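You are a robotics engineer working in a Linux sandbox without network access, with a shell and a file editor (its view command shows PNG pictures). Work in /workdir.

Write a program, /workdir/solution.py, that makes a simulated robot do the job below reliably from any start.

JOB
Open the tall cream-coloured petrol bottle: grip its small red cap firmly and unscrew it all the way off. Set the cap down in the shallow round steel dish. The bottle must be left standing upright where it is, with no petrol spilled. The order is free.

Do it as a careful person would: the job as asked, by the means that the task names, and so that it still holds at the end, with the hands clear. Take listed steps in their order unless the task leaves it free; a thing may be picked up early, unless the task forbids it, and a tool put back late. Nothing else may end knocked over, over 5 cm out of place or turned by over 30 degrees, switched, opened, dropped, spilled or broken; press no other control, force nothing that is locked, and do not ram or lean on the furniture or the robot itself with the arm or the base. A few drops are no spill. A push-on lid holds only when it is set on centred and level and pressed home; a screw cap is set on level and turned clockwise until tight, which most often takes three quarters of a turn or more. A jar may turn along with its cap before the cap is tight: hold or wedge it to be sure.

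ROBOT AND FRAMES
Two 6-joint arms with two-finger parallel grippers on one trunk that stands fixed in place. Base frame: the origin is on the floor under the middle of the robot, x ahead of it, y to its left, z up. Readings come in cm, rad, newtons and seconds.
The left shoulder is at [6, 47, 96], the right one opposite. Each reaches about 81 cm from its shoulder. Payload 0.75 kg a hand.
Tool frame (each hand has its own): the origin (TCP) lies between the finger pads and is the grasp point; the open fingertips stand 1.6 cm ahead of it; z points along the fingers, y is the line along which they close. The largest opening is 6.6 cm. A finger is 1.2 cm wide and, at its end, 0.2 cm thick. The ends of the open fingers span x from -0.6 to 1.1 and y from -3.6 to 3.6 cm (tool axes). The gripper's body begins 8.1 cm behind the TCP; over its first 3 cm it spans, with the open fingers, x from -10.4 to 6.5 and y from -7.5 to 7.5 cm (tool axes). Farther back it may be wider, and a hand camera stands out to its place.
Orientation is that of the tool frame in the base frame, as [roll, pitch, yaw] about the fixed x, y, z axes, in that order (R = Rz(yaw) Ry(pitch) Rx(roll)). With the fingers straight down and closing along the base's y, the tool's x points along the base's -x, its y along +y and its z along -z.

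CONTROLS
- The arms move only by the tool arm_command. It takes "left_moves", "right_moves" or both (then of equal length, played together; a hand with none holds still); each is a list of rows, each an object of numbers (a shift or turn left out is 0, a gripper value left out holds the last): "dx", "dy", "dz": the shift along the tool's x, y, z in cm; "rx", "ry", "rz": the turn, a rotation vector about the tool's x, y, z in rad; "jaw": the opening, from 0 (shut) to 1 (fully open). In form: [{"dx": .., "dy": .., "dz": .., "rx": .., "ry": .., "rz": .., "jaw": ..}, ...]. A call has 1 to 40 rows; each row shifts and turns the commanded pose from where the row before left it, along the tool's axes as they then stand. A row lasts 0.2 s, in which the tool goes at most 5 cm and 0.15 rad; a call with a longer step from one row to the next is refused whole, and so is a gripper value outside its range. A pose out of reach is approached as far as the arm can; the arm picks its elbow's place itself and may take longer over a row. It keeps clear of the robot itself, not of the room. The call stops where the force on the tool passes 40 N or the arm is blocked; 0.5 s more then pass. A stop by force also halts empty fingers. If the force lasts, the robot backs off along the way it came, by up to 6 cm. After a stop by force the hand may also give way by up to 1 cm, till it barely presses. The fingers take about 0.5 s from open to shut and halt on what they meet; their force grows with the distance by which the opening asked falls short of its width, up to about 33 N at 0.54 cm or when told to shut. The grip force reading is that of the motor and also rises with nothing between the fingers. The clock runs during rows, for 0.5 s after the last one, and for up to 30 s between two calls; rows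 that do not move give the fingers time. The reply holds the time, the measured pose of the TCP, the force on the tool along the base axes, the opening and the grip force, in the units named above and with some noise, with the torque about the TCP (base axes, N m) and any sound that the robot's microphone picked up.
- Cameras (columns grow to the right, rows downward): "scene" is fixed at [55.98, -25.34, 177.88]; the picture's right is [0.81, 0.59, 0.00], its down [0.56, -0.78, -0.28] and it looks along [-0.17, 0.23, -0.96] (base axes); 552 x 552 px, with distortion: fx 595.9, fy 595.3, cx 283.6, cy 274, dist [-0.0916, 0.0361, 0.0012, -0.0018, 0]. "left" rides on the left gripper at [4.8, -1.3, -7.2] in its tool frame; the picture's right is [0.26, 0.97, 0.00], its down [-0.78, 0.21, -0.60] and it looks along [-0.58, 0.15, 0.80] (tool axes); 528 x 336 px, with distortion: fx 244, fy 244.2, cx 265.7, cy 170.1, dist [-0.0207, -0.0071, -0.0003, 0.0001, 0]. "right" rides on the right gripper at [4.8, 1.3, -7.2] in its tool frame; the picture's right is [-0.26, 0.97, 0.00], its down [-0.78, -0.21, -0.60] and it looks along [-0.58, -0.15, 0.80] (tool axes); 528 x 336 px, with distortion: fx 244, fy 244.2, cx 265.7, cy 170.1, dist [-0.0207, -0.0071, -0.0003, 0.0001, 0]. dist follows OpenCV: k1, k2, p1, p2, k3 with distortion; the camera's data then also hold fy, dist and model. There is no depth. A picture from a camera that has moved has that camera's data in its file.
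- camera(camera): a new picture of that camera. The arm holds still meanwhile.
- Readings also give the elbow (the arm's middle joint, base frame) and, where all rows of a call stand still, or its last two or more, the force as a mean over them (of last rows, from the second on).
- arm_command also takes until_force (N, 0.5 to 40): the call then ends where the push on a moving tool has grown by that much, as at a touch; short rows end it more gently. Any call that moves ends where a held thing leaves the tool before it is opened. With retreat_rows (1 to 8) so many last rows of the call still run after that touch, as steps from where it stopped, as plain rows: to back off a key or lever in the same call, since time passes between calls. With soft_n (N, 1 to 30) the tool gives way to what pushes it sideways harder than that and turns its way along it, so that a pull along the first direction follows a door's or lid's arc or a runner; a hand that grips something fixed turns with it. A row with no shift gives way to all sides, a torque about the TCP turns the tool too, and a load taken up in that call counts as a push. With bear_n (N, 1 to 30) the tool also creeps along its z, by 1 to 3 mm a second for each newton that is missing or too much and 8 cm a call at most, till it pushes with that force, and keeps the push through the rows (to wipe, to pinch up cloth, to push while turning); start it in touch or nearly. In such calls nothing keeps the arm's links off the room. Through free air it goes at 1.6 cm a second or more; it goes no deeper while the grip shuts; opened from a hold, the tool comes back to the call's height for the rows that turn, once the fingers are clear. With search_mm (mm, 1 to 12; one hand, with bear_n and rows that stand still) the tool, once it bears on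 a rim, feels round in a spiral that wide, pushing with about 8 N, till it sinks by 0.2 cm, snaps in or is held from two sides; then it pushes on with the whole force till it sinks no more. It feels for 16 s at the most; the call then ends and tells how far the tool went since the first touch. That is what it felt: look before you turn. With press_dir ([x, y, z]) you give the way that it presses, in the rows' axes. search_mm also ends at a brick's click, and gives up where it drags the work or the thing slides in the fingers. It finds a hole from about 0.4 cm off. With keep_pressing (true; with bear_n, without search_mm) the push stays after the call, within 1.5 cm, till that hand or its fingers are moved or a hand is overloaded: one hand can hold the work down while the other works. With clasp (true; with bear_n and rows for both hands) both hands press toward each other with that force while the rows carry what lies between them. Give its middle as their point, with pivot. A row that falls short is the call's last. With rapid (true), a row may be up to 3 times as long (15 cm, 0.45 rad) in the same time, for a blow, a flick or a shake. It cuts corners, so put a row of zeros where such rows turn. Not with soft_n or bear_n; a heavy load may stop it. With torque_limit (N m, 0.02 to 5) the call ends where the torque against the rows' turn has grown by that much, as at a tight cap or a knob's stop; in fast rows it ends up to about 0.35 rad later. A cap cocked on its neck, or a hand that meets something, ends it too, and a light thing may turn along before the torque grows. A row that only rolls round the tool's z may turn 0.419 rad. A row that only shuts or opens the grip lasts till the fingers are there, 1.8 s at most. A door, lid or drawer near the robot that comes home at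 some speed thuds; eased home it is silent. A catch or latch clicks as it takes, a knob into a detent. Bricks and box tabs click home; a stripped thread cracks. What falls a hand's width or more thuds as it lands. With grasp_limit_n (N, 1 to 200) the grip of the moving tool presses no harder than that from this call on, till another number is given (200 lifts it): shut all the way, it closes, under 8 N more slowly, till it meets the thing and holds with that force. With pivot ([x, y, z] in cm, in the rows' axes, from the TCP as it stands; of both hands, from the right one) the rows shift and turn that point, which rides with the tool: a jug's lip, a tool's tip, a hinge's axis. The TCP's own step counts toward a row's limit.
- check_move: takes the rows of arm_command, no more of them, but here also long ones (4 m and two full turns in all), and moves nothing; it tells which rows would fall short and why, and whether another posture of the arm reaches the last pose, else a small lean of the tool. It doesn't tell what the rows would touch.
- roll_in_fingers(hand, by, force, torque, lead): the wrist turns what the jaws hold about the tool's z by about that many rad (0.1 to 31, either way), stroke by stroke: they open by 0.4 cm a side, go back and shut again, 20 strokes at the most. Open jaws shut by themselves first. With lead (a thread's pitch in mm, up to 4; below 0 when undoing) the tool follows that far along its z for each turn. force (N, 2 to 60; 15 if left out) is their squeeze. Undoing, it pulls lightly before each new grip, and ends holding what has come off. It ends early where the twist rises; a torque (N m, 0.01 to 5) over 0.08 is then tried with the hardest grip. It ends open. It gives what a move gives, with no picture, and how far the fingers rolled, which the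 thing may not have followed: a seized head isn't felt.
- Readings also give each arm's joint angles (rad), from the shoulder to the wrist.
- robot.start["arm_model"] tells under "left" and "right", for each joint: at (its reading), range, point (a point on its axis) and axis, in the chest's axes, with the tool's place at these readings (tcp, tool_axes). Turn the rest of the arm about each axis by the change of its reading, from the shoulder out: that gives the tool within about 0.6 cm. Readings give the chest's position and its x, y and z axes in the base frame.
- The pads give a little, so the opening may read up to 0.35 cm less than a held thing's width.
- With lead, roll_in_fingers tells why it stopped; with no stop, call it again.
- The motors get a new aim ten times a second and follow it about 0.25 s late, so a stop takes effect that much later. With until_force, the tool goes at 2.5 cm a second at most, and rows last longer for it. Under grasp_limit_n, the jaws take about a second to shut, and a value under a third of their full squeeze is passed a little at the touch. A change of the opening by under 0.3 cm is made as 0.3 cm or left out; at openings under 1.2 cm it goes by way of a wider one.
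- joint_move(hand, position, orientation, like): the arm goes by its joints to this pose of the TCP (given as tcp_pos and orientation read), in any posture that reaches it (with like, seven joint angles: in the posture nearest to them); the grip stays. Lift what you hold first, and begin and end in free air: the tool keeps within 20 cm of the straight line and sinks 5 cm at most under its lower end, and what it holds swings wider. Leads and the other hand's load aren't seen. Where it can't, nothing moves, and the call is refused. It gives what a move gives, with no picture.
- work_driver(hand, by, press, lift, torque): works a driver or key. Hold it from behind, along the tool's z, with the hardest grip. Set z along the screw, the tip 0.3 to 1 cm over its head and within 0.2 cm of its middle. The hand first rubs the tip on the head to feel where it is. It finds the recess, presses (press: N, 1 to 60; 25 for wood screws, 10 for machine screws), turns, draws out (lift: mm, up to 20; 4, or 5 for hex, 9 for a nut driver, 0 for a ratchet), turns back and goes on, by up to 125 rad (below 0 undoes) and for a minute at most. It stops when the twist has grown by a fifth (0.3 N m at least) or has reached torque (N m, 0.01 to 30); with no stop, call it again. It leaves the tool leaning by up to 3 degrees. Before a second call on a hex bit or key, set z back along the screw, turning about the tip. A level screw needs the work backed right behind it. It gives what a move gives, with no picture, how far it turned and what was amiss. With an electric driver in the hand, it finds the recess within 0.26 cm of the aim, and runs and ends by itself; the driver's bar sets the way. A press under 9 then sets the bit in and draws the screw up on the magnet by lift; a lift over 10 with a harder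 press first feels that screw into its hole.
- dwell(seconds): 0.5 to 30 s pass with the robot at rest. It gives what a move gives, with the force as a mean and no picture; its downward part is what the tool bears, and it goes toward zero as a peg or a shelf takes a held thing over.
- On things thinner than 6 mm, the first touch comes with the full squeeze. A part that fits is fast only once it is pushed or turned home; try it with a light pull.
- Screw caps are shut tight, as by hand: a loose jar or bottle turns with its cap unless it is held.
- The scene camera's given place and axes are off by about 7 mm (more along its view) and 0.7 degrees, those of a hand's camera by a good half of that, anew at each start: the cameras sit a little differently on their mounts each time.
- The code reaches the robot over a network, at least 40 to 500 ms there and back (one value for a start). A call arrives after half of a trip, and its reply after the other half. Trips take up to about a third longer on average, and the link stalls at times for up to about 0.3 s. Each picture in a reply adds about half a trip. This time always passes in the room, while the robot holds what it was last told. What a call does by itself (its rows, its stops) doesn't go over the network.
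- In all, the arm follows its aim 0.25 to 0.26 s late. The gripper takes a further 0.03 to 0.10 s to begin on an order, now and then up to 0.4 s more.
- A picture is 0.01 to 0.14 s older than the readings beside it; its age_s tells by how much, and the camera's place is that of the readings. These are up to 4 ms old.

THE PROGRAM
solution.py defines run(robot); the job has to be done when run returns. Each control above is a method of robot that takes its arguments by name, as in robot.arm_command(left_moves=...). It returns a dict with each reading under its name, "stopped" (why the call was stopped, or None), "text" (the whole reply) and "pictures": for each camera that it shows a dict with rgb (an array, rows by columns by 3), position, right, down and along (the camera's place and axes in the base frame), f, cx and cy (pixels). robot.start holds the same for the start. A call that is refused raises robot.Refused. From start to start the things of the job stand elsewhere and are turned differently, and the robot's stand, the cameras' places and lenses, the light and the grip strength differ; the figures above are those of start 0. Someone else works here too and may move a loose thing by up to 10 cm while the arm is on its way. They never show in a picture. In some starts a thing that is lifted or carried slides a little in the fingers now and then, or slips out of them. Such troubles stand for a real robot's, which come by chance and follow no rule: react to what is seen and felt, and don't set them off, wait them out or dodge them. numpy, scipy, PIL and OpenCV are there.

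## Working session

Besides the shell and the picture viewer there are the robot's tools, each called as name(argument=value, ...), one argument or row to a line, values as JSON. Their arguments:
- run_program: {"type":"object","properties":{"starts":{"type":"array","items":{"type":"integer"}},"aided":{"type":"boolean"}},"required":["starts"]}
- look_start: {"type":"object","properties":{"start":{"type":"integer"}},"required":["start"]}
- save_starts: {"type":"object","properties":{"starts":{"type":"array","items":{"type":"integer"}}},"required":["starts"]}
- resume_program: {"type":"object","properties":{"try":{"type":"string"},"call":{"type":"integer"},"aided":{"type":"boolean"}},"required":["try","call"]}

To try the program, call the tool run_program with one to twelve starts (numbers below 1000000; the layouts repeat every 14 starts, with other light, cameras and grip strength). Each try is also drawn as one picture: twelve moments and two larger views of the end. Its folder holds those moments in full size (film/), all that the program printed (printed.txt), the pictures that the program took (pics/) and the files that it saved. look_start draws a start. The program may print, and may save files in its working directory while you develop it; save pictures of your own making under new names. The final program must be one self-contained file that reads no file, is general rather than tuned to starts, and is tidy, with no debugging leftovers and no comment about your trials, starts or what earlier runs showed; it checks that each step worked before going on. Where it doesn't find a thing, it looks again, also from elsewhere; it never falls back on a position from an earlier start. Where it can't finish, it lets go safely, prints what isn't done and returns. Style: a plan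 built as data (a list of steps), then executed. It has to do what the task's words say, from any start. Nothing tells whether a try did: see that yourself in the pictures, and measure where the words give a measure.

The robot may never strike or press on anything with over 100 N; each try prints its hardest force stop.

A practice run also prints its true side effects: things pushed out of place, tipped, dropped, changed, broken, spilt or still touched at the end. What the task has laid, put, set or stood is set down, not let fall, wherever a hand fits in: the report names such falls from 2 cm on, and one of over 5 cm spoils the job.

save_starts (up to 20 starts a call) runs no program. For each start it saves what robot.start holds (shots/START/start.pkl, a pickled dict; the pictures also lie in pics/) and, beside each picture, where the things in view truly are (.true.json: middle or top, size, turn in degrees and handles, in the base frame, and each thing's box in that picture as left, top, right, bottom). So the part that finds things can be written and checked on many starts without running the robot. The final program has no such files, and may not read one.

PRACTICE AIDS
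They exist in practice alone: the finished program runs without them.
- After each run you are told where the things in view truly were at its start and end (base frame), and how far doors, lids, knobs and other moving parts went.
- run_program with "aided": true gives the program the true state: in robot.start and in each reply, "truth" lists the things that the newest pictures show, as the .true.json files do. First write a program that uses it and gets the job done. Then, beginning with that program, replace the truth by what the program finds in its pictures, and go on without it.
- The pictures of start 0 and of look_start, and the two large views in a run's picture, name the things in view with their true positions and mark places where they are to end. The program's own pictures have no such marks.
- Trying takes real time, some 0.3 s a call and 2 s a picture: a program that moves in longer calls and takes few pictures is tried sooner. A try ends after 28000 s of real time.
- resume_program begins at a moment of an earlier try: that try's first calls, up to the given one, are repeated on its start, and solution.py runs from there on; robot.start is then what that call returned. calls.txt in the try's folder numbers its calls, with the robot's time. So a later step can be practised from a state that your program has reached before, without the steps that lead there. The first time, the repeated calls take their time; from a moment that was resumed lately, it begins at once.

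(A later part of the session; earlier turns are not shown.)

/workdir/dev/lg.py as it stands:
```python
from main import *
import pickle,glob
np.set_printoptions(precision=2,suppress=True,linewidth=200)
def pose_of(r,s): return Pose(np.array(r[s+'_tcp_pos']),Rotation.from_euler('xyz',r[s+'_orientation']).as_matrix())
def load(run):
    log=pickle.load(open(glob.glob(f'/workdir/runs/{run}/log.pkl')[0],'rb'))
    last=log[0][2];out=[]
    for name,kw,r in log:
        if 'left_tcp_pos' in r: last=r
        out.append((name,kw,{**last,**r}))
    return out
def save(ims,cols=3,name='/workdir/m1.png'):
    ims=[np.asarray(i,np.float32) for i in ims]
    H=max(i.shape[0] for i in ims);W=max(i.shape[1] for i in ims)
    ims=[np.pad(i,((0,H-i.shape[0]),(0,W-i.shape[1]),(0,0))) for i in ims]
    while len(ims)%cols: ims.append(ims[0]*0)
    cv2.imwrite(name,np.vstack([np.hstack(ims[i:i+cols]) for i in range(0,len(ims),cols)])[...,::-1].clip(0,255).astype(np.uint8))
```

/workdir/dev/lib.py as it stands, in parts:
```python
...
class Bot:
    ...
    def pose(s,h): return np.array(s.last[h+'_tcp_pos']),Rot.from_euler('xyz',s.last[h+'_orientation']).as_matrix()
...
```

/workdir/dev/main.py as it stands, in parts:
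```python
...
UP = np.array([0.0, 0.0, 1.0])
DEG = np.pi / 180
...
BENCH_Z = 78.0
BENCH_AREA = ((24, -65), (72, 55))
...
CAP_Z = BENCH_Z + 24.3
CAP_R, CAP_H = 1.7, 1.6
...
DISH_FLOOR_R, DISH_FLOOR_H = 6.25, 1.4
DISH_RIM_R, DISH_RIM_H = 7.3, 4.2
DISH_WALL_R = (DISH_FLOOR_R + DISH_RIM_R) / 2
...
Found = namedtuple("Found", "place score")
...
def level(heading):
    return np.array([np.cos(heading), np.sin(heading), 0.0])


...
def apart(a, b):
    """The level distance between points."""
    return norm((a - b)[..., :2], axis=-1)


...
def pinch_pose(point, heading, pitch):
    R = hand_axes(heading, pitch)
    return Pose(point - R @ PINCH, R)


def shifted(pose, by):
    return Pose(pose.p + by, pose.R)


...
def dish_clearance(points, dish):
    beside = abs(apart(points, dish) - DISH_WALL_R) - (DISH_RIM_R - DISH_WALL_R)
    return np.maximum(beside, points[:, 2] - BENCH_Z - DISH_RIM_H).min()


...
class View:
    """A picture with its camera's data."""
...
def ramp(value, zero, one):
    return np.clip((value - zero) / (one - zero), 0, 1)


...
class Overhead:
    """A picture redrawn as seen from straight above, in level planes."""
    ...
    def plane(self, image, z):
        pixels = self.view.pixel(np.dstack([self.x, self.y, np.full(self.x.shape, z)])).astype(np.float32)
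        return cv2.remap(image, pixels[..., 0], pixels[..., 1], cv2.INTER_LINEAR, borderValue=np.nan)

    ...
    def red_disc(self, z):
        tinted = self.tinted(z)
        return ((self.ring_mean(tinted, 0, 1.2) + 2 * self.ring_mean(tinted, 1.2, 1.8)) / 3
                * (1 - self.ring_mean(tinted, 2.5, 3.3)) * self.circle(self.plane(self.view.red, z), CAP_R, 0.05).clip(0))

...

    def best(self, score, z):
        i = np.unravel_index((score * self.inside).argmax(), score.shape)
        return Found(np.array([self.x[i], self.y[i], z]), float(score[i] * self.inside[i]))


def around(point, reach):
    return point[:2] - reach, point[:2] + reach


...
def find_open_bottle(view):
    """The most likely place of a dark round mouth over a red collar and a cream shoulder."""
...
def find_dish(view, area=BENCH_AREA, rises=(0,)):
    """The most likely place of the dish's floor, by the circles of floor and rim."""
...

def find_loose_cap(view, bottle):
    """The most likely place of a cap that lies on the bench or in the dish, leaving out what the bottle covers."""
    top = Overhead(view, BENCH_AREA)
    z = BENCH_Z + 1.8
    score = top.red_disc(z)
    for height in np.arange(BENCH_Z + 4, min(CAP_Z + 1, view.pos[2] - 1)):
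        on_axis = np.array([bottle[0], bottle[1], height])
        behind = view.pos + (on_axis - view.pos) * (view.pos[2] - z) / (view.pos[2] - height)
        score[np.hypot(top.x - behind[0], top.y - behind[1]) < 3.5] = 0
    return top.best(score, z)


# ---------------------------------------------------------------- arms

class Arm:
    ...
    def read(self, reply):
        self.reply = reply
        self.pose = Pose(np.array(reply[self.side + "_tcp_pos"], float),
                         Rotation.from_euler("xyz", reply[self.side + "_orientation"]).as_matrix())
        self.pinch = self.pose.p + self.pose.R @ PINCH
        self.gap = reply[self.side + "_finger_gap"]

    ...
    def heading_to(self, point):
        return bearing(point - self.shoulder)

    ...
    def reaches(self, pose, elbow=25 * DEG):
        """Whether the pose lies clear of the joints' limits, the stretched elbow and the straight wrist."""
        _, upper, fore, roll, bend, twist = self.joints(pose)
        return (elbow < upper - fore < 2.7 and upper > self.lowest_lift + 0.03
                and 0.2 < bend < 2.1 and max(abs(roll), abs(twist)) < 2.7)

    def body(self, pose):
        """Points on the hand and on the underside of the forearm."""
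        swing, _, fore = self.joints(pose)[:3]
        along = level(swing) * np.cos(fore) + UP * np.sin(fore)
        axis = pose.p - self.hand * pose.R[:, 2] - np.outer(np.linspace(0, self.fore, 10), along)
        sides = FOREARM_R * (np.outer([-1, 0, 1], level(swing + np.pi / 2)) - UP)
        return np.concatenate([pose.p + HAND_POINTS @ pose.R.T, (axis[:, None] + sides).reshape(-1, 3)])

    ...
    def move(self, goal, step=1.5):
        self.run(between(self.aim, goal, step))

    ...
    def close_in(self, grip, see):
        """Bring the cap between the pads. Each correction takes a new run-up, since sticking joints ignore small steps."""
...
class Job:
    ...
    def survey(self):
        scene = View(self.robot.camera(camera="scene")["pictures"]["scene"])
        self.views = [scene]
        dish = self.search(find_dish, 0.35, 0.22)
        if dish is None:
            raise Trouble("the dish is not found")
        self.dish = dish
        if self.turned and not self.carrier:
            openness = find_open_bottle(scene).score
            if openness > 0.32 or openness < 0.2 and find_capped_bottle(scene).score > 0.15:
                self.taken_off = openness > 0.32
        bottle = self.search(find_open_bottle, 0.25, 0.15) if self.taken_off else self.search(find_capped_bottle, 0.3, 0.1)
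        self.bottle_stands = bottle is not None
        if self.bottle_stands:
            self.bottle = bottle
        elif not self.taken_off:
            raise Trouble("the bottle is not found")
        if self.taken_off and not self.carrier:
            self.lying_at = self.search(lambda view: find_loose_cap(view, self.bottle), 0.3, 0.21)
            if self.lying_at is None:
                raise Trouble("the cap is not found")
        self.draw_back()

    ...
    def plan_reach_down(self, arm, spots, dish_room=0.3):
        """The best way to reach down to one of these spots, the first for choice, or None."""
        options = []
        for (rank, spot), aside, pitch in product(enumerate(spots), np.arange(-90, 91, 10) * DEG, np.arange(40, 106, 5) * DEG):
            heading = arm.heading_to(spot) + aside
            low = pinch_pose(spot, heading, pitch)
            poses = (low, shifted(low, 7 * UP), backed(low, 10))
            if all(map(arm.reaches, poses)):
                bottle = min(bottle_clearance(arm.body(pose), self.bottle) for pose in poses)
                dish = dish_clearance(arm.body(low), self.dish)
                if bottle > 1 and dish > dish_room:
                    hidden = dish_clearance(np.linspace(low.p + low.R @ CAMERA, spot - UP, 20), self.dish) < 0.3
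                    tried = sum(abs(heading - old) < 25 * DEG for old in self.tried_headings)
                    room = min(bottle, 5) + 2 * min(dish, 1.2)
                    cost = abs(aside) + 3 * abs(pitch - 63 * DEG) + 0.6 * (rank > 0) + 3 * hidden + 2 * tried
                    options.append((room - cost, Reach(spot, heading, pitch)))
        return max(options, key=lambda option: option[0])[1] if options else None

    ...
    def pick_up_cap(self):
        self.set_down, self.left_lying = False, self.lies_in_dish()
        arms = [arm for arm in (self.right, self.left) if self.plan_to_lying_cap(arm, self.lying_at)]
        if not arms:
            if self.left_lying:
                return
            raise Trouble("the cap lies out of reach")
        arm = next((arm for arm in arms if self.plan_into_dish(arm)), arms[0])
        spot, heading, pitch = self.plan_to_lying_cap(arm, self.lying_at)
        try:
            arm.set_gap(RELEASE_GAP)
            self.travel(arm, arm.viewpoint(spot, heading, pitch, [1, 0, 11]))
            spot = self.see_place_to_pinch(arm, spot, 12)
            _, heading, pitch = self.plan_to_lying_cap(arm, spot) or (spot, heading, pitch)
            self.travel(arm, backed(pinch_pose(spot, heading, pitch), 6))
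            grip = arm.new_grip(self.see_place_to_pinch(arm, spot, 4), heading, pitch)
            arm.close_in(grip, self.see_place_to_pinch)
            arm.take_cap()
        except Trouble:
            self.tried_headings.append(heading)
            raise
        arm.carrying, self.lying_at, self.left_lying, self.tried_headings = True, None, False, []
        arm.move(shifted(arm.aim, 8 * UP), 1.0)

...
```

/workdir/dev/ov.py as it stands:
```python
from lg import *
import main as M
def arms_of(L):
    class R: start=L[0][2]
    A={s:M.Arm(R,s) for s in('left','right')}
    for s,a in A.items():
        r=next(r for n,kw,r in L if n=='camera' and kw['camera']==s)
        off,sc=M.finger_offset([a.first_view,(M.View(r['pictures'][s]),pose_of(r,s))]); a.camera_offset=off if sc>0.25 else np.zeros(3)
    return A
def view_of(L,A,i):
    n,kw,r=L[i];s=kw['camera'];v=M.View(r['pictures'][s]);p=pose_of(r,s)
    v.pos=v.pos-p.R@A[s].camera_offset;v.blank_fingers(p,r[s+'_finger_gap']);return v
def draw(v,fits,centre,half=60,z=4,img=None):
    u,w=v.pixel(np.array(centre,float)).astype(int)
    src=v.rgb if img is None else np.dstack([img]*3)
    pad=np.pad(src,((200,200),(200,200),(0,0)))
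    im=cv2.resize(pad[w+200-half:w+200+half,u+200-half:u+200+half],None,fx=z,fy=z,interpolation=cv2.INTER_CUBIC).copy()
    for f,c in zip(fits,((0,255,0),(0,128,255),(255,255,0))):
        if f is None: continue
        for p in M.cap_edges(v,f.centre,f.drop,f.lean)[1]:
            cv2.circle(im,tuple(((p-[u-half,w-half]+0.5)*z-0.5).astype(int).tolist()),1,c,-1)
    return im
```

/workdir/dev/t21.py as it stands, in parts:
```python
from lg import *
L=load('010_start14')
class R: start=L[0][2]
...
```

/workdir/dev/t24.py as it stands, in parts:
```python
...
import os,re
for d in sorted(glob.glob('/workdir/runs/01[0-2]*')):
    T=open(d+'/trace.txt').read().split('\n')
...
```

```bash
cd /workdir/runs && for k in 67 45 57; do echo == $k; sed -n '/STEP set the cap/,$p' 017_start$k/trace.txt | grep -v " l n=" | grep -v "n=2 p" | cut -c1-200 | head -$([ $k = 45 ] && echo 40 || echo 110); done
```

```text
== 67
STEP set the cap down in the dish | cap in the hand
    plan_reach_down right [ 36.5  -12.75  81.1 ][48.3 65. ]
      #62 t=140.1 r n=14 p=[34.78, -14.73, 94.15] F=16 gap=3.02 
      #63 pic right {'lid': ([34.7, -15.2, 94.3], 164.0, 55)}
    find_dish ([ 36.25 -10.75  79.4 ], 0.44)
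    plan_reach_down right [ 36.25 -10.75  81.1 ][50.14 65.  ]
MEDDLE ('put', (0, 6.5))
      #64 t=142.9 r n=6 p=[36.42, -4.32, 88.29] F=17 gap=2.93 
      #65 pic right {'lid': ([36.5, -4.8, 88.4], 161.0, 54)}
    find_dish ([ 40.5  -10.75  79.4 ], 0.23)
      #66 t=144.5 r n=4 p=[34.75, -6.23, 93.89] F=16 gap=2.93 
      #67 pic right {'lid': ([34.8, -6.6, 94.0], 161.0, 56)}
    find_dish ([39.25 -9.5  79.4 ], 0.18)
TROUBLE Trouble('the right camera does not see the dish')
STEP clear the view | cap in the hand
      #68 t=146.6 r n=7 p=[34.47, -6.51, 95.84] F=9 gap=2.93 
      #69 t=149.6 r n=12 p=[31.79, -9.43, 108.14] F=9 gap=2.93 
      #70 t=153.6 r n=17 p=[30.17, -47.0, 116.14] F=12 gap=2.92 
STEP find the bottle, the cap and the dish | cap in the hand
      #75 pic scene {'lid': ([29.9, -46.9, 116.6], 102.0, 80)}
    find_dish ([ 36.5  -12.75  79.4 ], 0.78)
    find_open_bottle ([ 45.    14.75 102.3 ], 0.29)
STEP set the cap down in the dish | cap in the hand
    plan_reach_down right [ 36.5  -12.75  81.1 ][48.3 65. ]
      #76 t=169.8 r n=17 p=[34.98, -14.76, 95.7] F=7 gap=2.92 
      #77 pic right {'lid': ([34.8, -15.4, 95.8], 158.0, 55)}
    find_dish ([ 36.25 -10.5   79.4 ], 0.40)
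    plan_reach_down right [ 36.25 -10.5   81.1 ][50.33 65.  ]
      #78 t=172.4 r n=5 p=[36.48, -10.66, 88.45] F=14 gap=2.92 
      #79 pic right {'lid': ([36.4, -11.3, 88.7], 159.0, 56)}
    find_dish ([ 35.75 -10.5   79.4 ], 0.27)
      #80 t=174.8 r n=8 p=[36.67, -10.1, 84.46] F=7 gap=2.92 
      #92 t=186.9 r n=3 p=[37.44, -10.13, 81.52] F=16 gap=5.34 
      #93 t=189.3 r n=9 p=[36.21, -10.82, 85.41] F=10 gap=5.41 
STEP let go and draw the hands back | cap in the dish
      #94 t=191.2 r n=7 p=[36.19, -10.66, 87.88] F=10 gap=5.41 
      #95 t=194.2 r n=12 p=[33.65, -13.53, 100.17] F=10 gap=5.41 
      #96 t=197.6 r n=14 p=[30.0, -47.08, 115.53] F=9 gap=5.41 
STEP check the result | cap in the dish
      #97 pic scene {'lid': ([37.7, -7.1, 81.1], -126.0, 90), 'scr': ([35.8, -11.3, 80.1], 9.0, 0)}
    find_dish ([ 36.25 -12.5   79.4 ], 0.74)
    find_open_bottle ([ 45.    14.75 102.3 ], 0.29)
    find_open_bottle ([ 45.    14.75 102.3 ], 0.29)
    find_loose_cap ([37.75 -7.75 79.8 ], 0.17)
      #98 t=200.8 r n=11 p=[33.46, -23.74, 117.0] F=16 gap=5.41 
      #99 pic right 
    find_loose_cap ([41.75 -5.75 79.8 ], 0.28)
      #100 t=202.5 r n=5 p=[31.5, -14.45, 116.87] F=22 gap=5.41 
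      #101 pic right 
    find_loose_cap ([53.5 20.5 79.8], 0.20)
      #102 t=204.0 r n=4 p=[29.74, -7.08, 116.87] F=27 gap=5.41 
      #103 pic right 
      #104 t=208.3 r n=18 p=[30.17, -47.08, 115.82] F=16 gap=5.41 
    find_loose_cap ([54.25 18.5  79.8 ], 0.04)
      #106 pic left 
    find_loose_cap ([71.5 14.5 79.8], 0.04)
      #108 pic left 
    find_loose_cap ([57.75 19.5  79.8 ], 0.08)
      #110 pic left 
    find_loose_cap ([43.  16.5 79.8], 0.16)
      #112 t=220.2 r n=3 p=[30.09, -47.08, 115.82] F=13 gap=6.6 
TROUBLE Trouble('the cap is loose')
STEP clear the view | cap loose
STEP find the bottle, the cap and the dish | cap loose
      #113 pic scene 
    find_dish ([ 36.25 -12.5   79.4 ], 0.74)
    find_open_bottle ([ 45.    14.75 102.3 ], 0.29)
    find_open_bottle ([ 45.    14.75 102.3 ], 0.29)
    find_loose_cap ([37.75 -7.75 79.8 ], 0.17)
      #114 t=223.2 r n=11 p=[33.49, -23.71, 116.68] F=15 gap=6.6 
      #115 pic right 
    find_loose_cap ([41.75 -5.75 79.8 ], 0.25)
      #116 t=225.0 r n=5 p=[31.7, -14.33, 116.94] F=23 gap=6.6 
      #117 pic right 
    find_loose_cap ([53.5 20.5 79.8], 0.18)
      #118 t=226.9 r n=4 p=[29.84, -7.09, 116.9] F=26 gap=6.6 
      #119 pic right 
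      #120 t=231.2 r n=18 p=[30.19, -46.92, 115.86] F=15 gap=6.6 
    find_loose_cap ([54.25 18.5  79.8 ], 0.04)
      #122 pic left 
    find_loose_cap ([71.75 14.5  79.8 ], 0.06)
      #124 pic left 
    find_loose_cap ([58.  19.5 79.8], 0.09)
      #126 pic left 
    find_loose_cap ([43.   16.75 79.8 ], 0.13)
STEP pick the cap up | cap loose
    plan_reach_down right [41.75 -5.75 79.8 ][129.07  65.  ]
    plan_reach_down left [41.75 -5.75 79.8 ][-45.87  65.  ]
    plan_reach_down right [ 36.25 -12.5   81.1 ][48.74 65.  ]
    plan_reach_down right [41.75 -5.75 79.8 ][129.07  65.  ]
      #128 t=244.2 r n=3 p=[30.06, -46.93, 115.89] F=12 gap=5.4 
      #129 t=249.4 r n=23 p=[44.03, -8.86, 90.89] F=23 gap=5.4 
      #130 pic right 
    find_lying_cap ([36.95 -5.93 80.23], 0.17)
    plan_reach_down right None
      #131 t=251.0 r n=4 p=[38.36, -7.85, 85.57] F=23 gap=5.4 
      #132 pic right 
    find_lying_cap ([39.13 -8.57 82.77], 0.19)
      #133 t=253.9 r n=11 p=[39.27, -8.0, 85.92] F=8 gap=5.4 
      #134 pic right 
    find_lying_cap ([39.15 -8.39 82.67], 0.14)
      #135 t=257.0 r n=12 p=[39.05, -8.15, 83.73] F=7 gap=5.4 
      #136 pic right 
    find_lying_cap ([39.36 -8.62 82.4 ], 0.18)
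      #137 t=259.7 r n=10 p=[39.29, -8.41, 83.39] F=7 gap=5.4 
      #138 pic right {'lid': ([37.8, -7.1, 81.1], -126.0, 90)}
    find_lying_cap None
      #139 pic right 
    find_lying_cap None
TROUBLE Trouble('the right camera does not see the lying cap')
== 45
STEP set the cap down in the dish | cap in the hand
    plan_reach_down right [ 38.75 -12.    81.1 ][46.94 60.  ]
MEDDLE drop at row 7
      #58 t=141.2 r n=21 p=[36.04, -14.85, 93.57] F=16 gap=0.0  heard: thud
TROUBLE Trouble('the cap slipped out of the fingers')
STEP clear the view | cap loose
      #59 t=142.8 r n=3 p=[36.05, -14.86, 93.57] F=14 gap=6.57 
      #60 t=144.8 r n=7 p=[35.77, -15.15, 95.63] F=9 gap=6.57 
      #61 t=147.8 r n=12 p=[32.59, -18.78, 107.63] F=9 gap=6.57 
      #62 t=150.8 r n=12 p=[29.98, -47.28, 115.09] F=10 gap=6.57 
STEP find the bottle, the cap and the dish | cap loose
      #67 pic scene {'lid': ([35.4, -15.8, 81.1], 72.0, 90)}
    find_dish ([ 38.75 -12.    79.4 ], 0.67)
    find_open_bottle ([ 41.    4.5 102.3], 0.45)
    find_open_bottle ([ 41.    4.5 102.3], 0.45)
    find_loose_cap ([ 34.  -15.   79.8], 0.15)
      #68 t=166.3 r n=11 p=[33.4, -23.74, 116.38] F=19 gap=6.57 
      #69 pic right 
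    find_loose_cap ([ 35.   -17.25  79.8 ], 0.20)
      #70 t=168.1 r n=5 p=[31.72, -14.42, 116.59] F=23 gap=6.57 
      #71 pic right 
    find_loose_cap ([ 36.5 -18.   79.8], 0.09)
      #72 t=169.8 r n=4 p=[29.86, -7.28, 116.54] F=27 gap=6.57 
      #73 pic right 
      #74 t=173.9 r n=17 p=[30.46, -47.08, 115.67] F=15 gap=6.57 
    find_loose_cap ([59.75 11.25 79.8 ], 0.07)
      #76 pic left 
    find_loose_cap ([ 52.5  -17.25  79.8 ], 0.04)
      #78 pic left 
    find_loose_cap ([56.  -8.  79.8], 0.05)
      #80 pic left 
    find_loose_cap ([60.  -0.5 79.8], 0.06)
TROUBLE Trouble('the cap is not found')
STEP clear the view | cap loose
STEP find the bottle, the cap and the dish | cap loose
      #82 pic scene 
    find_dish ([ 38.75 -12.    79.4 ], 0.67)
    find_open_bottle ([ 41.    4.5 102.3], 0.49)
    find_open_bottle ([ 41.    4.5 102.3], 0.49)
    find_loose_cap ([ 34.  -15.   79.8], 0.16)
== 57
STEP set the cap down in the dish | cap in the hand
    plan_reach_down right [ 42.   -24.75  81.1 ][31.71 65.  ]
MEDDLE drop at row 4
      #49 t=120.1 r n=22 p=[39.71, -26.38, 94.2] F=16 gap=0.0  heard: thud
TROUBLE Trouble('the cap slipped out of the fingers')
STEP clear the view | cap loose
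      #50 t=121.7 r n=3 p=[39.66, -26.39, 94.19] F=13 gap=6.59 
      #51 t=123.7 r n=7 p=[39.46, -26.41, 96.16] F=11 gap=6.59 
      #52 t=126.9 r n=12 p=[36.12, -28.5, 108.37] F=10 gap=6.59 
      #53 t=129.8 r n=11 p=[30.1, -47.07, 115.46] F=10 gap=6.59 
STEP find the bottle, the cap and the dish | cap loose
      #58 pic scene {'pet': ([44.4, -3.0, 90.4], -11.0, 0), 'lid': ([37.5, -15.4, 78.8], 103.0, 0)}
    find_dish ([ 42.   -24.75  79.4 ], 0.76)
    find_open_bottle ([ 45.25  -2.75 102.3 ], 0.25)
    find_open_bottle ([ 45.25  -2.75 102.3 ], 0.25)
      #59 t=145.1 r n=11 p=[33.66, -23.68, 116.42] F=17 gap=6.59 
      #60 pic right 
    find_open_bottle ([ 41.5   -3.75 102.3 ], 0.05)
      #61 t=146.9 r n=5 p=[31.66, -14.33, 116.47] F=23 gap=6.59 
      #62 pic right 
    find_open_bottle ([ 40.5  -3.5 102.3], 0.04)
      #63 t=148.6 r n=4 p=[29.59, -7.05, 116.35] F=27 gap=6.59 
      #64 pic right 
      #65 t=153.0 r n=18 p=[30.27, -47.21, 116.01] F=13 gap=6.59 
    find_open_bottle ([ 40.   -3.  102.3], 0.12)
      #67 pic left 
    find_open_bottle ([ 37.    4.  102.3], 0.01)
      #69 pic left 
    find_open_bottle ([ 43.5  -2.5 102.3], 0.00)
      #71 pic left 
    find_open_bottle ([ 45.75   1.   102.3 ], 0.00)
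    find_loose_cap ([ 38.75 -15.    79.8 ], 0.92)
STEP pick the cap up | cap loose
    plan_reach_down right [ 38.75 -15.    79.8 ][24.33 45.  ]
    plan_reach_down left [ 38.75 -15.    79.8 ][-52.16  50.  ]
    plan_reach_down right [ 42.   -24.75  81.1 ][31.71 65.  ]
    plan_reach_down right [ 38.75 -15.    79.8 ][24.33 45.  ]
      #73 t=166.6 r n=3 p=[30.27, -47.24, 116.01] F=17 gap=5.39 
      #74 t=172.6 r n=27 p=[32.73, -18.11, 88.99] F=7 gap=5.39 
      #75 pic right 
    find_lying_cap None
      #76 pic right 
    find_lying_cap None
TROUBLE Trouble('the right camera does not see the lying cap')
STEP clear the view | cap loose
      #77 t=174.5 r n=3 p=[32.69, -18.05, 88.96] F=6 gap=6.59 
      #78 t=176.5 r n=7 p=[32.21, -18.42, 89.84] F=10 gap=6.59 
      #79 t=179.5 r n=12 p=[25.81, -21.06, 99.93] F=11 gap=6.59 
      #80 t=183.8 r n=18 p=[29.66, -46.99, 115.93] F=15 gap=6.59 
STEP find the bottle, the cap and the dish | cap loose
      #81 pic scene 
    find_dish ([ 42.   -24.75  79.4 ], 0.76)
    find_open_bottle ([ 45.25  -2.75 102.3 ], 0.27)
    find_open_bottle ([ 45.25  -2.75 102.3 ], 0.27)
    find_loose_cap ([ 38.75 -15.    79.8 ], 0.92)
STEP pick the cap up | cap loose
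    plan_reach_down right [ 38.75 -15.    79.8 ][-45.67  65.  ]
    plan_reach_down left [ 38.75 -15.    79.8 ][-52.16  50.  ]
    plan_reach_down right [ 42.   -24.75  81.1 ][51.71 65.  ]
    plan_reach_down right [ 38.75 -15.    79.8 ][-45.67  65.  ]
      #82 t=186.8 r n=3 p=[29.68, -46.96, 115.97] F=17 gap=5.39 
      #83 t=192.7 r n=26 p=[36.02, -12.83, 90.32] F=15 gap=5.39 
      #84 pic right 
    find_lying_cap ([ 36.17 -15.56  78.27], 0.08)
    plan_reach_down right [ 36.17 -15.56  78.92][-33.83  65.  ]
      #85 t=194.7 r n=5 p=[34.42, -14.65, 83.72] F=18 gap=5.39 
      #86 pic right 
    find_lying_cap ([ 36.47 -15.9   78.46], 0.08)
      #87 t=198.4 r n=14 p=[36.85, -15.6, 81.11] F=6 gap=5.39 
      #88 pic right 
    find_lying_cap ([ 36.82 -15.98  78.43], 0.07)
      #89 t=201.4 r n=11 p=[36.88, -15.97, 79.63] F=12 gap=5.42 
      #90 pic right 
    find_lying_cap ([ 37.05 -16.15  78.32], 0.08)
      #91 t=204.2 r n=10 p=[37.16, -16.23, 79.62] F=18 gap=5.48 
      #92 pic right 
    find_lying_cap ([ 36.94 -16.05  78.4 ], 0.08)
    close_in miss [0.1  0.02 0.19] lag [ 0.01 -0.36 -1.15]
      #93 t=205.3 r n=3 p=[37.04, -16.56, 79.58] F=5 gap=3.66 STOP stopped in row 1 (right hand): the force on the tool passed its limit at 54 N (the readings are from after the stop); the commanded p
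      #94 t=206.8 r n=3 p=[37.0, -16.61, 79.57] F=1 gap=3.2 
      #95 t=209.4 r n=10 p=[36.63, -17.02, 86.28] F=10 gap=3.2 
STEP set the cap down in the dish | cap in the hand
    plan_reach_down right [ 42.   -24.75  81.1 ][31.71 65.  ]
      #96 t=215.7 r n=24 p=[39.57, -26.3, 94.0] F=16 gap=3.2 
      #97 pic right {'lid': ([39.4, -26.1, 92.8], 165.0, 6)}
    find_dish ([ 41.5  -24.25  79.4 ], 0.28)
    plan_reach_down right [ 41.5  -24.25  81.1 ][32.64 65.  ]
      #98 t=218.2 r n=4 p=[41.64, -24.28, 88.3] F=7 gap=3.2 
      #99 pic right {'lid': ([41.3, -23.9, 87.1], 166.0, 5)}
    find_dish ([ 41.25 -25.    79.4 ], 0.20)
      #100 t=220.8 r n=8 p=[41.87, -24.0, 84.28] F=8 gap=3.2 
      #111 t=232.6 r n=3 p=[42.27, -24.01, 81.44] F=17 gap=5.38 
      #112 t=235.0 r n=9 p=[41.19, -24.41, 85.84] F=11 gap=5.41 
STEP let go and draw the hands back | cap in the dish
      #113 t=237.0 r n=7 p=[41.28, -24.34, 88.33] F=11 gap=5.41 
      #114 t=240.1 r n=12 p=[38.14, -26.54, 100.64] F=10 gap=5.41 
      #115 t=243.5 r n=14 p=[30.53, -47.11, 115.11] F=9 gap=5.41 
STEP check the result | cap in the dish
      #116 pic scene {'lid': ([41.3, -22.8, 80.2], 168.0, 0), 'scr': ([40.7, -24.6, 80.1], 110.0, 0)}
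    find_dish ([ 41.75 -24.25  79.4 ], 0.76)
    find_open_bottle ([ 45.25  -2.75 102.3 ], 0.24)
    find_open_bottle ([ 45.25  -2.75 102.3 ], 0.24)
      #117 t=246.7 r n=11 p=[33.92, -24.14, 116.39] F=20 gap=5.41 
      #118 pic right 
    find_open_bottle ([ 35.75 -21.25 102.3 ], 0.19)
      #119 t=248.5 r n=5 p=[32.03, -14.65, 116.74] F=22 gap=5.41 
      #120 pic right 
    find_open_bottle ([ 42.5   -2.75 102.3 ], 0.06)
      #121 t=250.2 r n=4 p=[30.13, -7.21, 116.86] F=31 gap=5.41 
      #122 pic right 
```

```bash
cd /workdir/dev && cat > t26.py <<'EOF'
from lg import *
import os,re
L=load('010_start14')
class R: start=L[0][2]
j=Job(R);a=j.right
j.dish=np.array([42,-14,79.4])
for back in (-2,-1,0,1,2,3):
    print(back,end=': ')
    for p in range(35,70,5):
        h=a.heading_to(j.dish)
        low=pinch_pose(j.dish+CAP_R*UP-back*level(h),h,p*DEG)
        print(p,'%.1f'%dish_clearance(a.body(low),j.dish),'b%.1f'%(a.body(low)[:,2].min()-BENCH_Z),a.reaches(low),end=' | ')
    print()
for d in sorted(glob.glob('/workdir/runs/01[0-2]*')):
    T=open(d+'/trace.txt').read()
    if 'STEP set the cap' not in T: continue
    ps=re.findall(r'plan_stroke \[ *([\d.]+)',T)[-1]
    t=T[T.rindex('STEP set the cap'):]
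    pr=re.findall(r'plan_reach_down.*\]\[(.*)\]',t)[-1]
    lids=re.findall(r"'lid': \(\[(.*?)\], \S+, (\d+)\)",t)
    print(os.path.basename(d),ps,pr,[l[1] for l in lids])
EOF
python t26.py
```

```text
-2: 35 -0.3 b1.7 False | 40 -0.4 b1.9 False | 45 -0.4 b1.8 False | 50 -0.3 b1.8 False | 55 0.5 b1.8 False | 60 1.2 b1.8 True | 65 1.5 b1.8 True | 
-1: 35 -0.4 b1.7 False | 40 -0.0 b1.9 False | 45 0.4 b1.8 False | 50 0.4 b1.8 False | 55 0.5 b1.8 False | 60 1.2 b1.8 True | 65 1.8 b1.8 True | 
0: 35 -0.1 b1.7 False | 40 -0.0 b1.9 False | 45 0.4 b1.8 False | 50 0.8 b1.8 False | 55 1.1 b1.8 False | 60 1.2 b1.8 True | 65 1.4 b1.8 True | 
1: 35 -0.1 b1.7 False | 40 0.0 b1.9 False | 45 0.4 b1.8 False | 50 0.6 b1.8 False | 55 0.7 b1.8 False | 60 0.9 b1.8 True | 65 1.0 b1.8 True | 
2: 35 -0.4 b1.7 False | 40 -0.2 b1.9 False | 45 -0.0 b1.8 False | 50 0.1 b1.8 False | 55 0.2 b1.8 False | 60 0.4 b1.8 True | 65 0.4 b1.8 True | 
3: 35 -0.4 b1.7 False | 40 -0.4 b1.9 False | 45 -0.4 b1.8 False | 50 -0.2 b1.8 False | 55 0.0 b1.8 False | 60 0.2 b1.8 False | 65 0.4 b1.8 True | 
010_start1 35. 32.64 65.   ['28', '0']
010_start10 25. 32.01 65.   ['44', '0']
010_start11 20. 50.19 65.   ['47', '0']
010_start12 25. 47.03 65.   ['42', '0']
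010_start13 35. 37. 65. ['31', '0']
010_start3 35. 53.93 60.   ['25', '0']
010_start4 35. 44.6 65.  ['33', '0']
010_start6 25. 14.37 65.   ['41', '0']
010_start7 25. 27.09 65.   ['43', '0']
010_start8 35. 21.01 65.   ['32', '0']
010_start9 30. 40.48 65.   ['36', '0']
011_start14 35. 33.62 60.   ['27', '0']
011_start15 35. 33.06 65.   ['28', '0']
011_start16 20. 45.14 65.   ['47', '0']
011_start17 35. 55.01 60.   ['21', '0']
011_start18 35. 44.81 65.   ['33', '0']
011_start19 25. 40.84 65.   ['42', '0']
011_start20 25. 14.25 65.   ['41', '0']
011_start21 25. 27.34 65.   ['43', '0']
011_start22 35. 21.21 65.   ['30', '0']
011_start23 30. 41.17 65.   ['36', '0']
011_start24 25. 31.62 65.   ['43', '0']
011_start44 20. 45.32 65.   ['47', '0']
012_start25 20. 50.59 65.   ['56', '0']
012_start26 25. 47.07 65.   ['42', '0']
012_start27 35. 36.63 65.   ['30', '0']
012_start28 35. 33.68 60.   ['25', '0']
012_start29 35. 32.62 65.   ['28', '0']
012_start30 20. 45.15 65.   ['47', '0']
012_start31 35. 44.37 60.   ['26', '0']
012_start32 35. 45.01 65.   ['28', '0']
012_start33 25. 40.85 65.   ['42', '0']
012_start34 25. 14.39 65.   ['42', '0']
012_start35 25. 27.09 65.   ['44', '0']
012_start36 35. 21.17 65.   ['31', '0']
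```

```bash
cd /workdir/dev && cat > t27.py <<'EOF'
from ov import *
import os
def red_in(view,dish,lo=0.01,hi=0.07):
    top=Overhead(view,around(dish,1))
    z=BENCH_Z+DISH_RIM_H
    red=np.nan_to_num(ramp(top.plane(view.red,z),lo,hi))*(np.hypot(top.x-dish[0],top.y-dish[1])<DISH_FLOOR_R+0.3)
    return red.sum()/16
out=[];ims=[]
for d in sorted(glob.glob('/workdir/runs/01[0-46-7]*')):
    try: L=load(os.path.basename(d))
    except Exception as e: continue
    prev=None;T={}
    for i,(n,kw,r) in enumerate(L):
        if n=='camera' and kw['camera']=='scene':
            v=View(r['pictures']['scene']);dish=find_dish(v).place
            t={x['name']:x for x in r['truth']}
            key=str([t.get(k,{}).get('centre') for k in('lid','screw dish')])
            if key==prev: continue
            prev=key
            dist=apart(np.array(t['lid']['centre']),np.array(t['screw dish']['centre'])) if 'lid' in t and 'screw dish' in t else 99
            out.append((dist<6.5,red_in(v,dish),red_in(v,dish,0.04,0.1),os.path.basename(d),i,dist,t.get('lid',{}).get('tilt'),v,dish))
ins=sorted([o for o in out if o[0]],key=lambda o:o[1]);outs=sorted([o for o in out if not o[0]],key=lambda o:-o[1])
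print(len(ins),len(outs))
for o in ins[:10]+outs[:10]:
    print(o[0],'%.1f %.1f'%o[1:3],*o[3:5],'%.1f'%o[5],o[6]);ims.append(draw(o[7],[],o[8],half=55,z=2))
save(ims,5)
EOF
python t27.py
```

```text
67 115
True 0.0 0.0 011_start22 78 1.1 0
True 0.2 0.0 010_start13 89 1.3 0
True 0.3 0.0 014_start45 70 2.7 180
True 0.7 0.0 014_start45 113 0.8 180
True 1.4 0.1 017_start62 105 2.5 0
True 3.3 0.2 010_start12 97 0.3 0
True 4.8 3.3 016_start45 67 4.8 90
True 5.4 3.8 017_start45 67 4.7 90
True 5.7 1.7 012_start32 75 1.6 0
True 6.2 5.0 016_start45 139 4.5 90
False 2.1 0.0 011_start16 4 27.7 0
False 2.0 0.0 012_start31 5 16.8 0
False 1.7 0.0 013_start52 84 26.0 0
False 1.6 0.0 013_start52 45 26.0 0
False 1.6 0.0 014_start48 60 19.0 66
False 1.4 0.0 014_start52 5 26.0 0
False 1.4 0.0 013_start52 5 26.0 0
False 1.4 0.0 016_start48 5 42.1 0
False 1.4 0.0 013_start48 5 42.1 0
False 1.4 0.0 014_start48 5 42.1 0
```

View /workdir/m1.png

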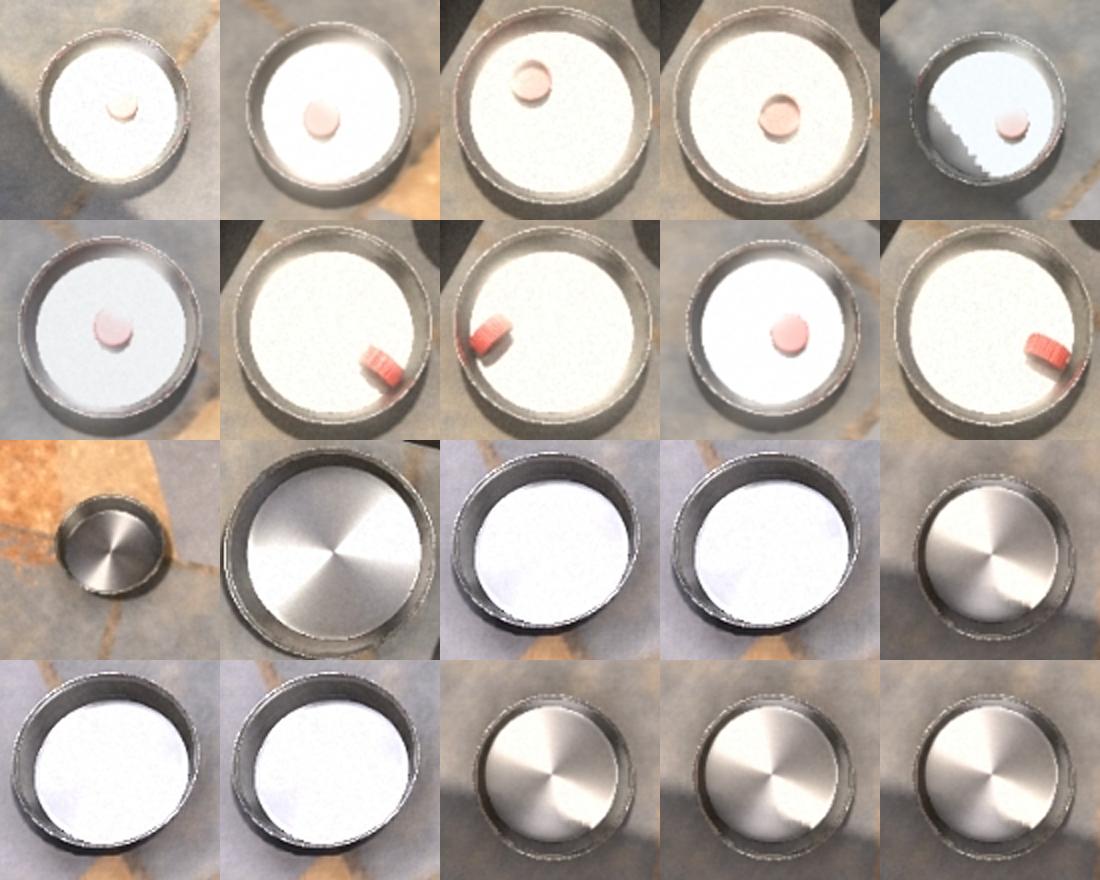

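```bash
cd /workdir/dev && python - <<'EOF'
s=open('main.py').read()
def rep(a,b):
    global s
    assert s.count(a)==1,(s.count(a),a)
    s=s.replace(a,b)
rep('''    def best(self, score, z):
''','''    def beside_bottle(self, bottle, z):
        """The part of a low plane that the bottle does not cover."""
        eye, free = self.view.pos, np.ones(self.x.shape, bool)
        for height in np.arange(BENCH_Z + 4, min(CAP_Z + 1, eye[2] - 1)):
            scale = (eye[2] - z) / (eye[2] - height)
            behind = eye + (bottle - eye) * scale
            free &= np.hypot(self.x - behind[0], self.y - behind[1]) > 3.2 * scale
        return free

    def best(self, score, z):
''')
a=s.index('def find_loose_cap(');b=s.index('# ---------------------------------------------------------------- arms')
s=s[:a]+'''def find_red_in_dish(view, bottle, dish):
    """The middle of the red within the dish's rim: a cap, however it lies, and its mirror images."""
    seen, z = find_dish(view, around(dish, 4)).place, BENCH_Z + DISH_RIM_H
    top = Overhead(view, around(seen, 1))
    x, y = top.x - seen[0], top.y - seen[1]
    red = ramp(np.nan_to_num(top.plane(view.red, z)), 0.04, 0.1) * (np.hypot(x, y) < DISH_FLOOR_R) * top.beside_bottle(bottle, z)
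    middle = np.array([(red * x).sum(), (red * y).sum(), 0]) / max(red.sum(), 1)
    return Found(dish + middle + CAP_H / 2 * UP, red.sum() / top.PER_CM ** 2 / (2 * CAP_R * CAP_H))


def find_loose_cap(view, bottle, dish):
    """The most likely place of a cap that lies on the bench or in the dish."""
    top, z = Overhead(view, BENCH_AREA), BENCH_Z + 1.8
    disc, in_dish = top.best(top.red_disc(z) * top.beside_bottle(bottle, z), z), find_red_in_dish(view, bottle, dish)
    return in_dish if in_dish.score > 0.4 and disc.score < 0.5 else disc


'''+s[b:]
rep('''find_loose_cap(view, self.bottle), 0.3, 0.21)''','''find_loose_cap(view, self.bottle, self.dish), 0.3, 0.14)''')
rep("3 * abs(pitch - 63 * DEG)","3 * abs(pitch - 59 * DEG)")
rep('''            arm.close_in(grip, self.see_place_to_pinch)
''','''            arm.close_in(grip, self.see_place_to_pinch)
            if arm.aim.p[2] < arm.pose.p[2] - 0.6:
                arm.move(shifted(arm.aim, 0.5 * UP))
''')
open('main.py','w').write(s)
EOF
cat > t28.py <<'EOF'
from ov import *
import os
from multiprocessing import Pool
def one(d):
    out=[]
    L=load(os.path.basename(d));A=None;T={};seen=set();dish=bot=None
    for i,(n,kw,r) in enumerate(L):
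        if n!='camera': continue
        T.update({x['name']:x for x in r['truth']})
        cam=kw['camera']
        if cam=='scene':
            v=View(r['pictures']['scene']);dish=find_dish(v).place
            t={x['name']:x for x in r['truth']}
            if 'lid' not in t: T.pop('lid',None)
            lid=np.array(T['lid']['centre']) if 'lid' in T else None
            ok=lid is None or lid[2]<84
            if ok: bot=find_open_bottle(v).place
        else:
            if bot is None or not ok or r[cam+'_tcp_pos'][2]<113: continue
            A=A or arms_of(L);v=view_of(L,A,i)
        if not ok: continue
        key=(cam,str(lid),str(np.round(v.pos/3)))
        if key in seen: continue
        seen.add(key)
        ind=lid is not None and apart(lid,np.array(T['screw dish']['centre']))<6.5
        a=find_red_in_dish(v,bot,dish);f=find_loose_cap(v,bot,dish)
        out.append((os.path.basename(d),i,cam,ind,a.score,f.score,99 if lid is None else apart(f.place,lid),apart(f.place,dish)<DISH_WALL_R))
    return out
if __name__=='__main__':
    ds=sorted(glob.glob('/workdir/runs/01[0-46-7]*'))
    with Pool(2) as p: O=sum(p.map(one,ds),[])
    pickle.dump(O,open('/tmp/O.pkl','wb'))
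    f=lambda o:print(*o[:4],'red %.2f found %.2f err %.1f'%o[4:7],o[7])
    print(len(O));print('not in dish, highest red');[f(o) for o in sorted([o for o in O if not o[3]],key=lambda o:-o[4])[:8]]
    print('wrong, highest score');[f(o) for o in sorted([o for o in O if (o[3]!=o[7]) or (not o[3] and o[6]>5)],key=lambda o:-o[5])[:10]]
    print('in dish, low');[f(o) for o in sorted([o for o in O if o[3] and o[2]!='left'],key=lambda o:o[5])[:25]]
    print('bench');[f(o) for o in O if not o[3] and o[6]<5]
EOF
time python t28.py
```

```text
214
not in dish, highest red
013_start53 80 scene False red 0.00 found 0.86 err 0.6 False
013_start58 93 scene False red 0.00 found 0.55 err 0.8 False
014_start42 68 scene False red 0.00 found 0.91 err 99.0 False
014_start43 60 scene False red 0.00 found 0.76 err 1.0 False
014_start50 80 scene False red 0.00 found 0.05 err 178.0 False
014_start50 82 right False red 0.00 found 0.20 err 197.4 False
014_start50 84 right False red 0.00 found 0.07 err 196.5 False
014_start50 86 right False red 0.00 found 0.08 err 196.1 False
wrong, highest score
014_start42 68 scene False red 0.00 found 0.91 err 99.0 False
014_start50 82 right False red 0.00 found 0.20 err 197.4 False
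014_start50 93 left False red 0.00 found 0.19 err 193.9 False
017_start67 110 left True red 0.00 found 0.16 err 24.2 False
017_start67 156 left True red 0.00 found 0.16 err 25.1 False
011_start22 78 scene True red 0.00 found 0.15 err 58.8 False
017_start61 95 left False red 0.00 found 0.11 err 99.0 False
017_start61 80 left False red 0.00 found 0.11 err 36.2 False
017_start57 60 right False red 0.00 found 0.11 err 17.2 False
014_start50 91 left False red 0.00 found 0.10 err 192.6 False
in dish, low
014_start45 70 scene True red 0.00 found 0.00 err 1.0 True
017_start45 118 right True red 0.00 found 0.00 err 35.1 False
017_start45 73 right True red 0.00 found 0.00 err 35.1 False
014_start45 76 right True red 0.00 found 0.00 err 29.9 False
010_start12 103 right True red 0.00 found 0.01 err 37.6 False
014_start45 113 scene True red 0.00 found 0.01 err 1.0 True
017_start67 103 right True red 0.00 found 0.01 err 30.0 False
010_start12 101 right True red 0.00 found 0.02 err 31.3 False
017_start67 149 right True red 0.00 found 0.02 err 31.0 False
010_start13 89 scene True red 0.00 found 0.04 err 44.1 False
017_start62 105 scene True red 0.01 found 0.06 err 63.5 False
010_start12 97 scene True red 0.03 found 0.07 err 1.0 True
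011_start22 78 scene True red 0.00 found 0.15 err 58.8 False
012_start32 75 scene True red 0.31 found 0.28 err 1.0 True
017_start67 147 right True red 0.47 found 0.47 err 2.2 True
016_start45 67 scene True red 0.52 found 0.52 err 0.9 True
017_start57 122 right True red 1.73 found 0.52 err 1.6 True
012_start30 90 scene True red 0.54 found 0.54 err 1.2 True
016_start46 117 scene True red 1.10 found 0.56 err 0.6 True
010_start13 93 right True red 1.93 found 0.59 err 2.9 True
014_start46 142 scene True red 1.21 found 0.61 err 0.8 True
017_start50 83 scene True red 2.02 found 0.66 err 2.0 True
011_start44 105 scene True red 1.28 found 0.66 err 1.1 True
017_start45 67 scene True red 0.67 found 0.67 err 0.5 True
011_start14 96 scene True red 1.39 found 0.67 err 1.0 True
bench
013_start53 80 scene False red 0.00 found 0.86 err 0.6 False
013_start58 93 scene False red 0.00 found 0.55 err 0.8 False
014_start43 60 scene False red 0.00 found 0.76 err 1.0 False
014_start51 67 scene False red 0.00 found 0.84 err 1.2 False
016_start48 68 scene False red 0.00 found 0.92 err 1.7 False
016_start54 79 scene False red 0.00 found 0.37 err 0.9 False
017_start57 58 scene False red 0.00 found 0.92 err 1.3 False
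017_start62 72 scene False red 0.00 found 0.30 err 2.2 False
017_start69 66 scene False red 0.00 found 0.93 err 1.3 False
real	0m35.593s
user	0m53.352s
sys	0m1.986s
```

```bash
cd /workdir/dev && sed -i 's/find_loose_cap(view, self.bottle, self.dish), 0.3, 0.14)/find_loose_cap(view, self.bottle, self.dish), 0.28, 0.22)/; s/in_dish.score > 0.4 and disc.score < 0.5/in_dish.score > 0.3 and disc.score < 0.5/' main.py && grep -n "find_loose_cap\|in_dish.score" main.py && cat main.py rec.py > ../solution.py && python -c "import main"
```

```text
476:def find_loose_cap(view, bottle, dish):
480:    return in_dish if in_dish.score > 0.3 and disc.score < 0.5 else disc
801:            self.lying_at = self.search(lambda view: find_loose_cap(view, self.bottle, self.dish), 0.28, 0.22)
```

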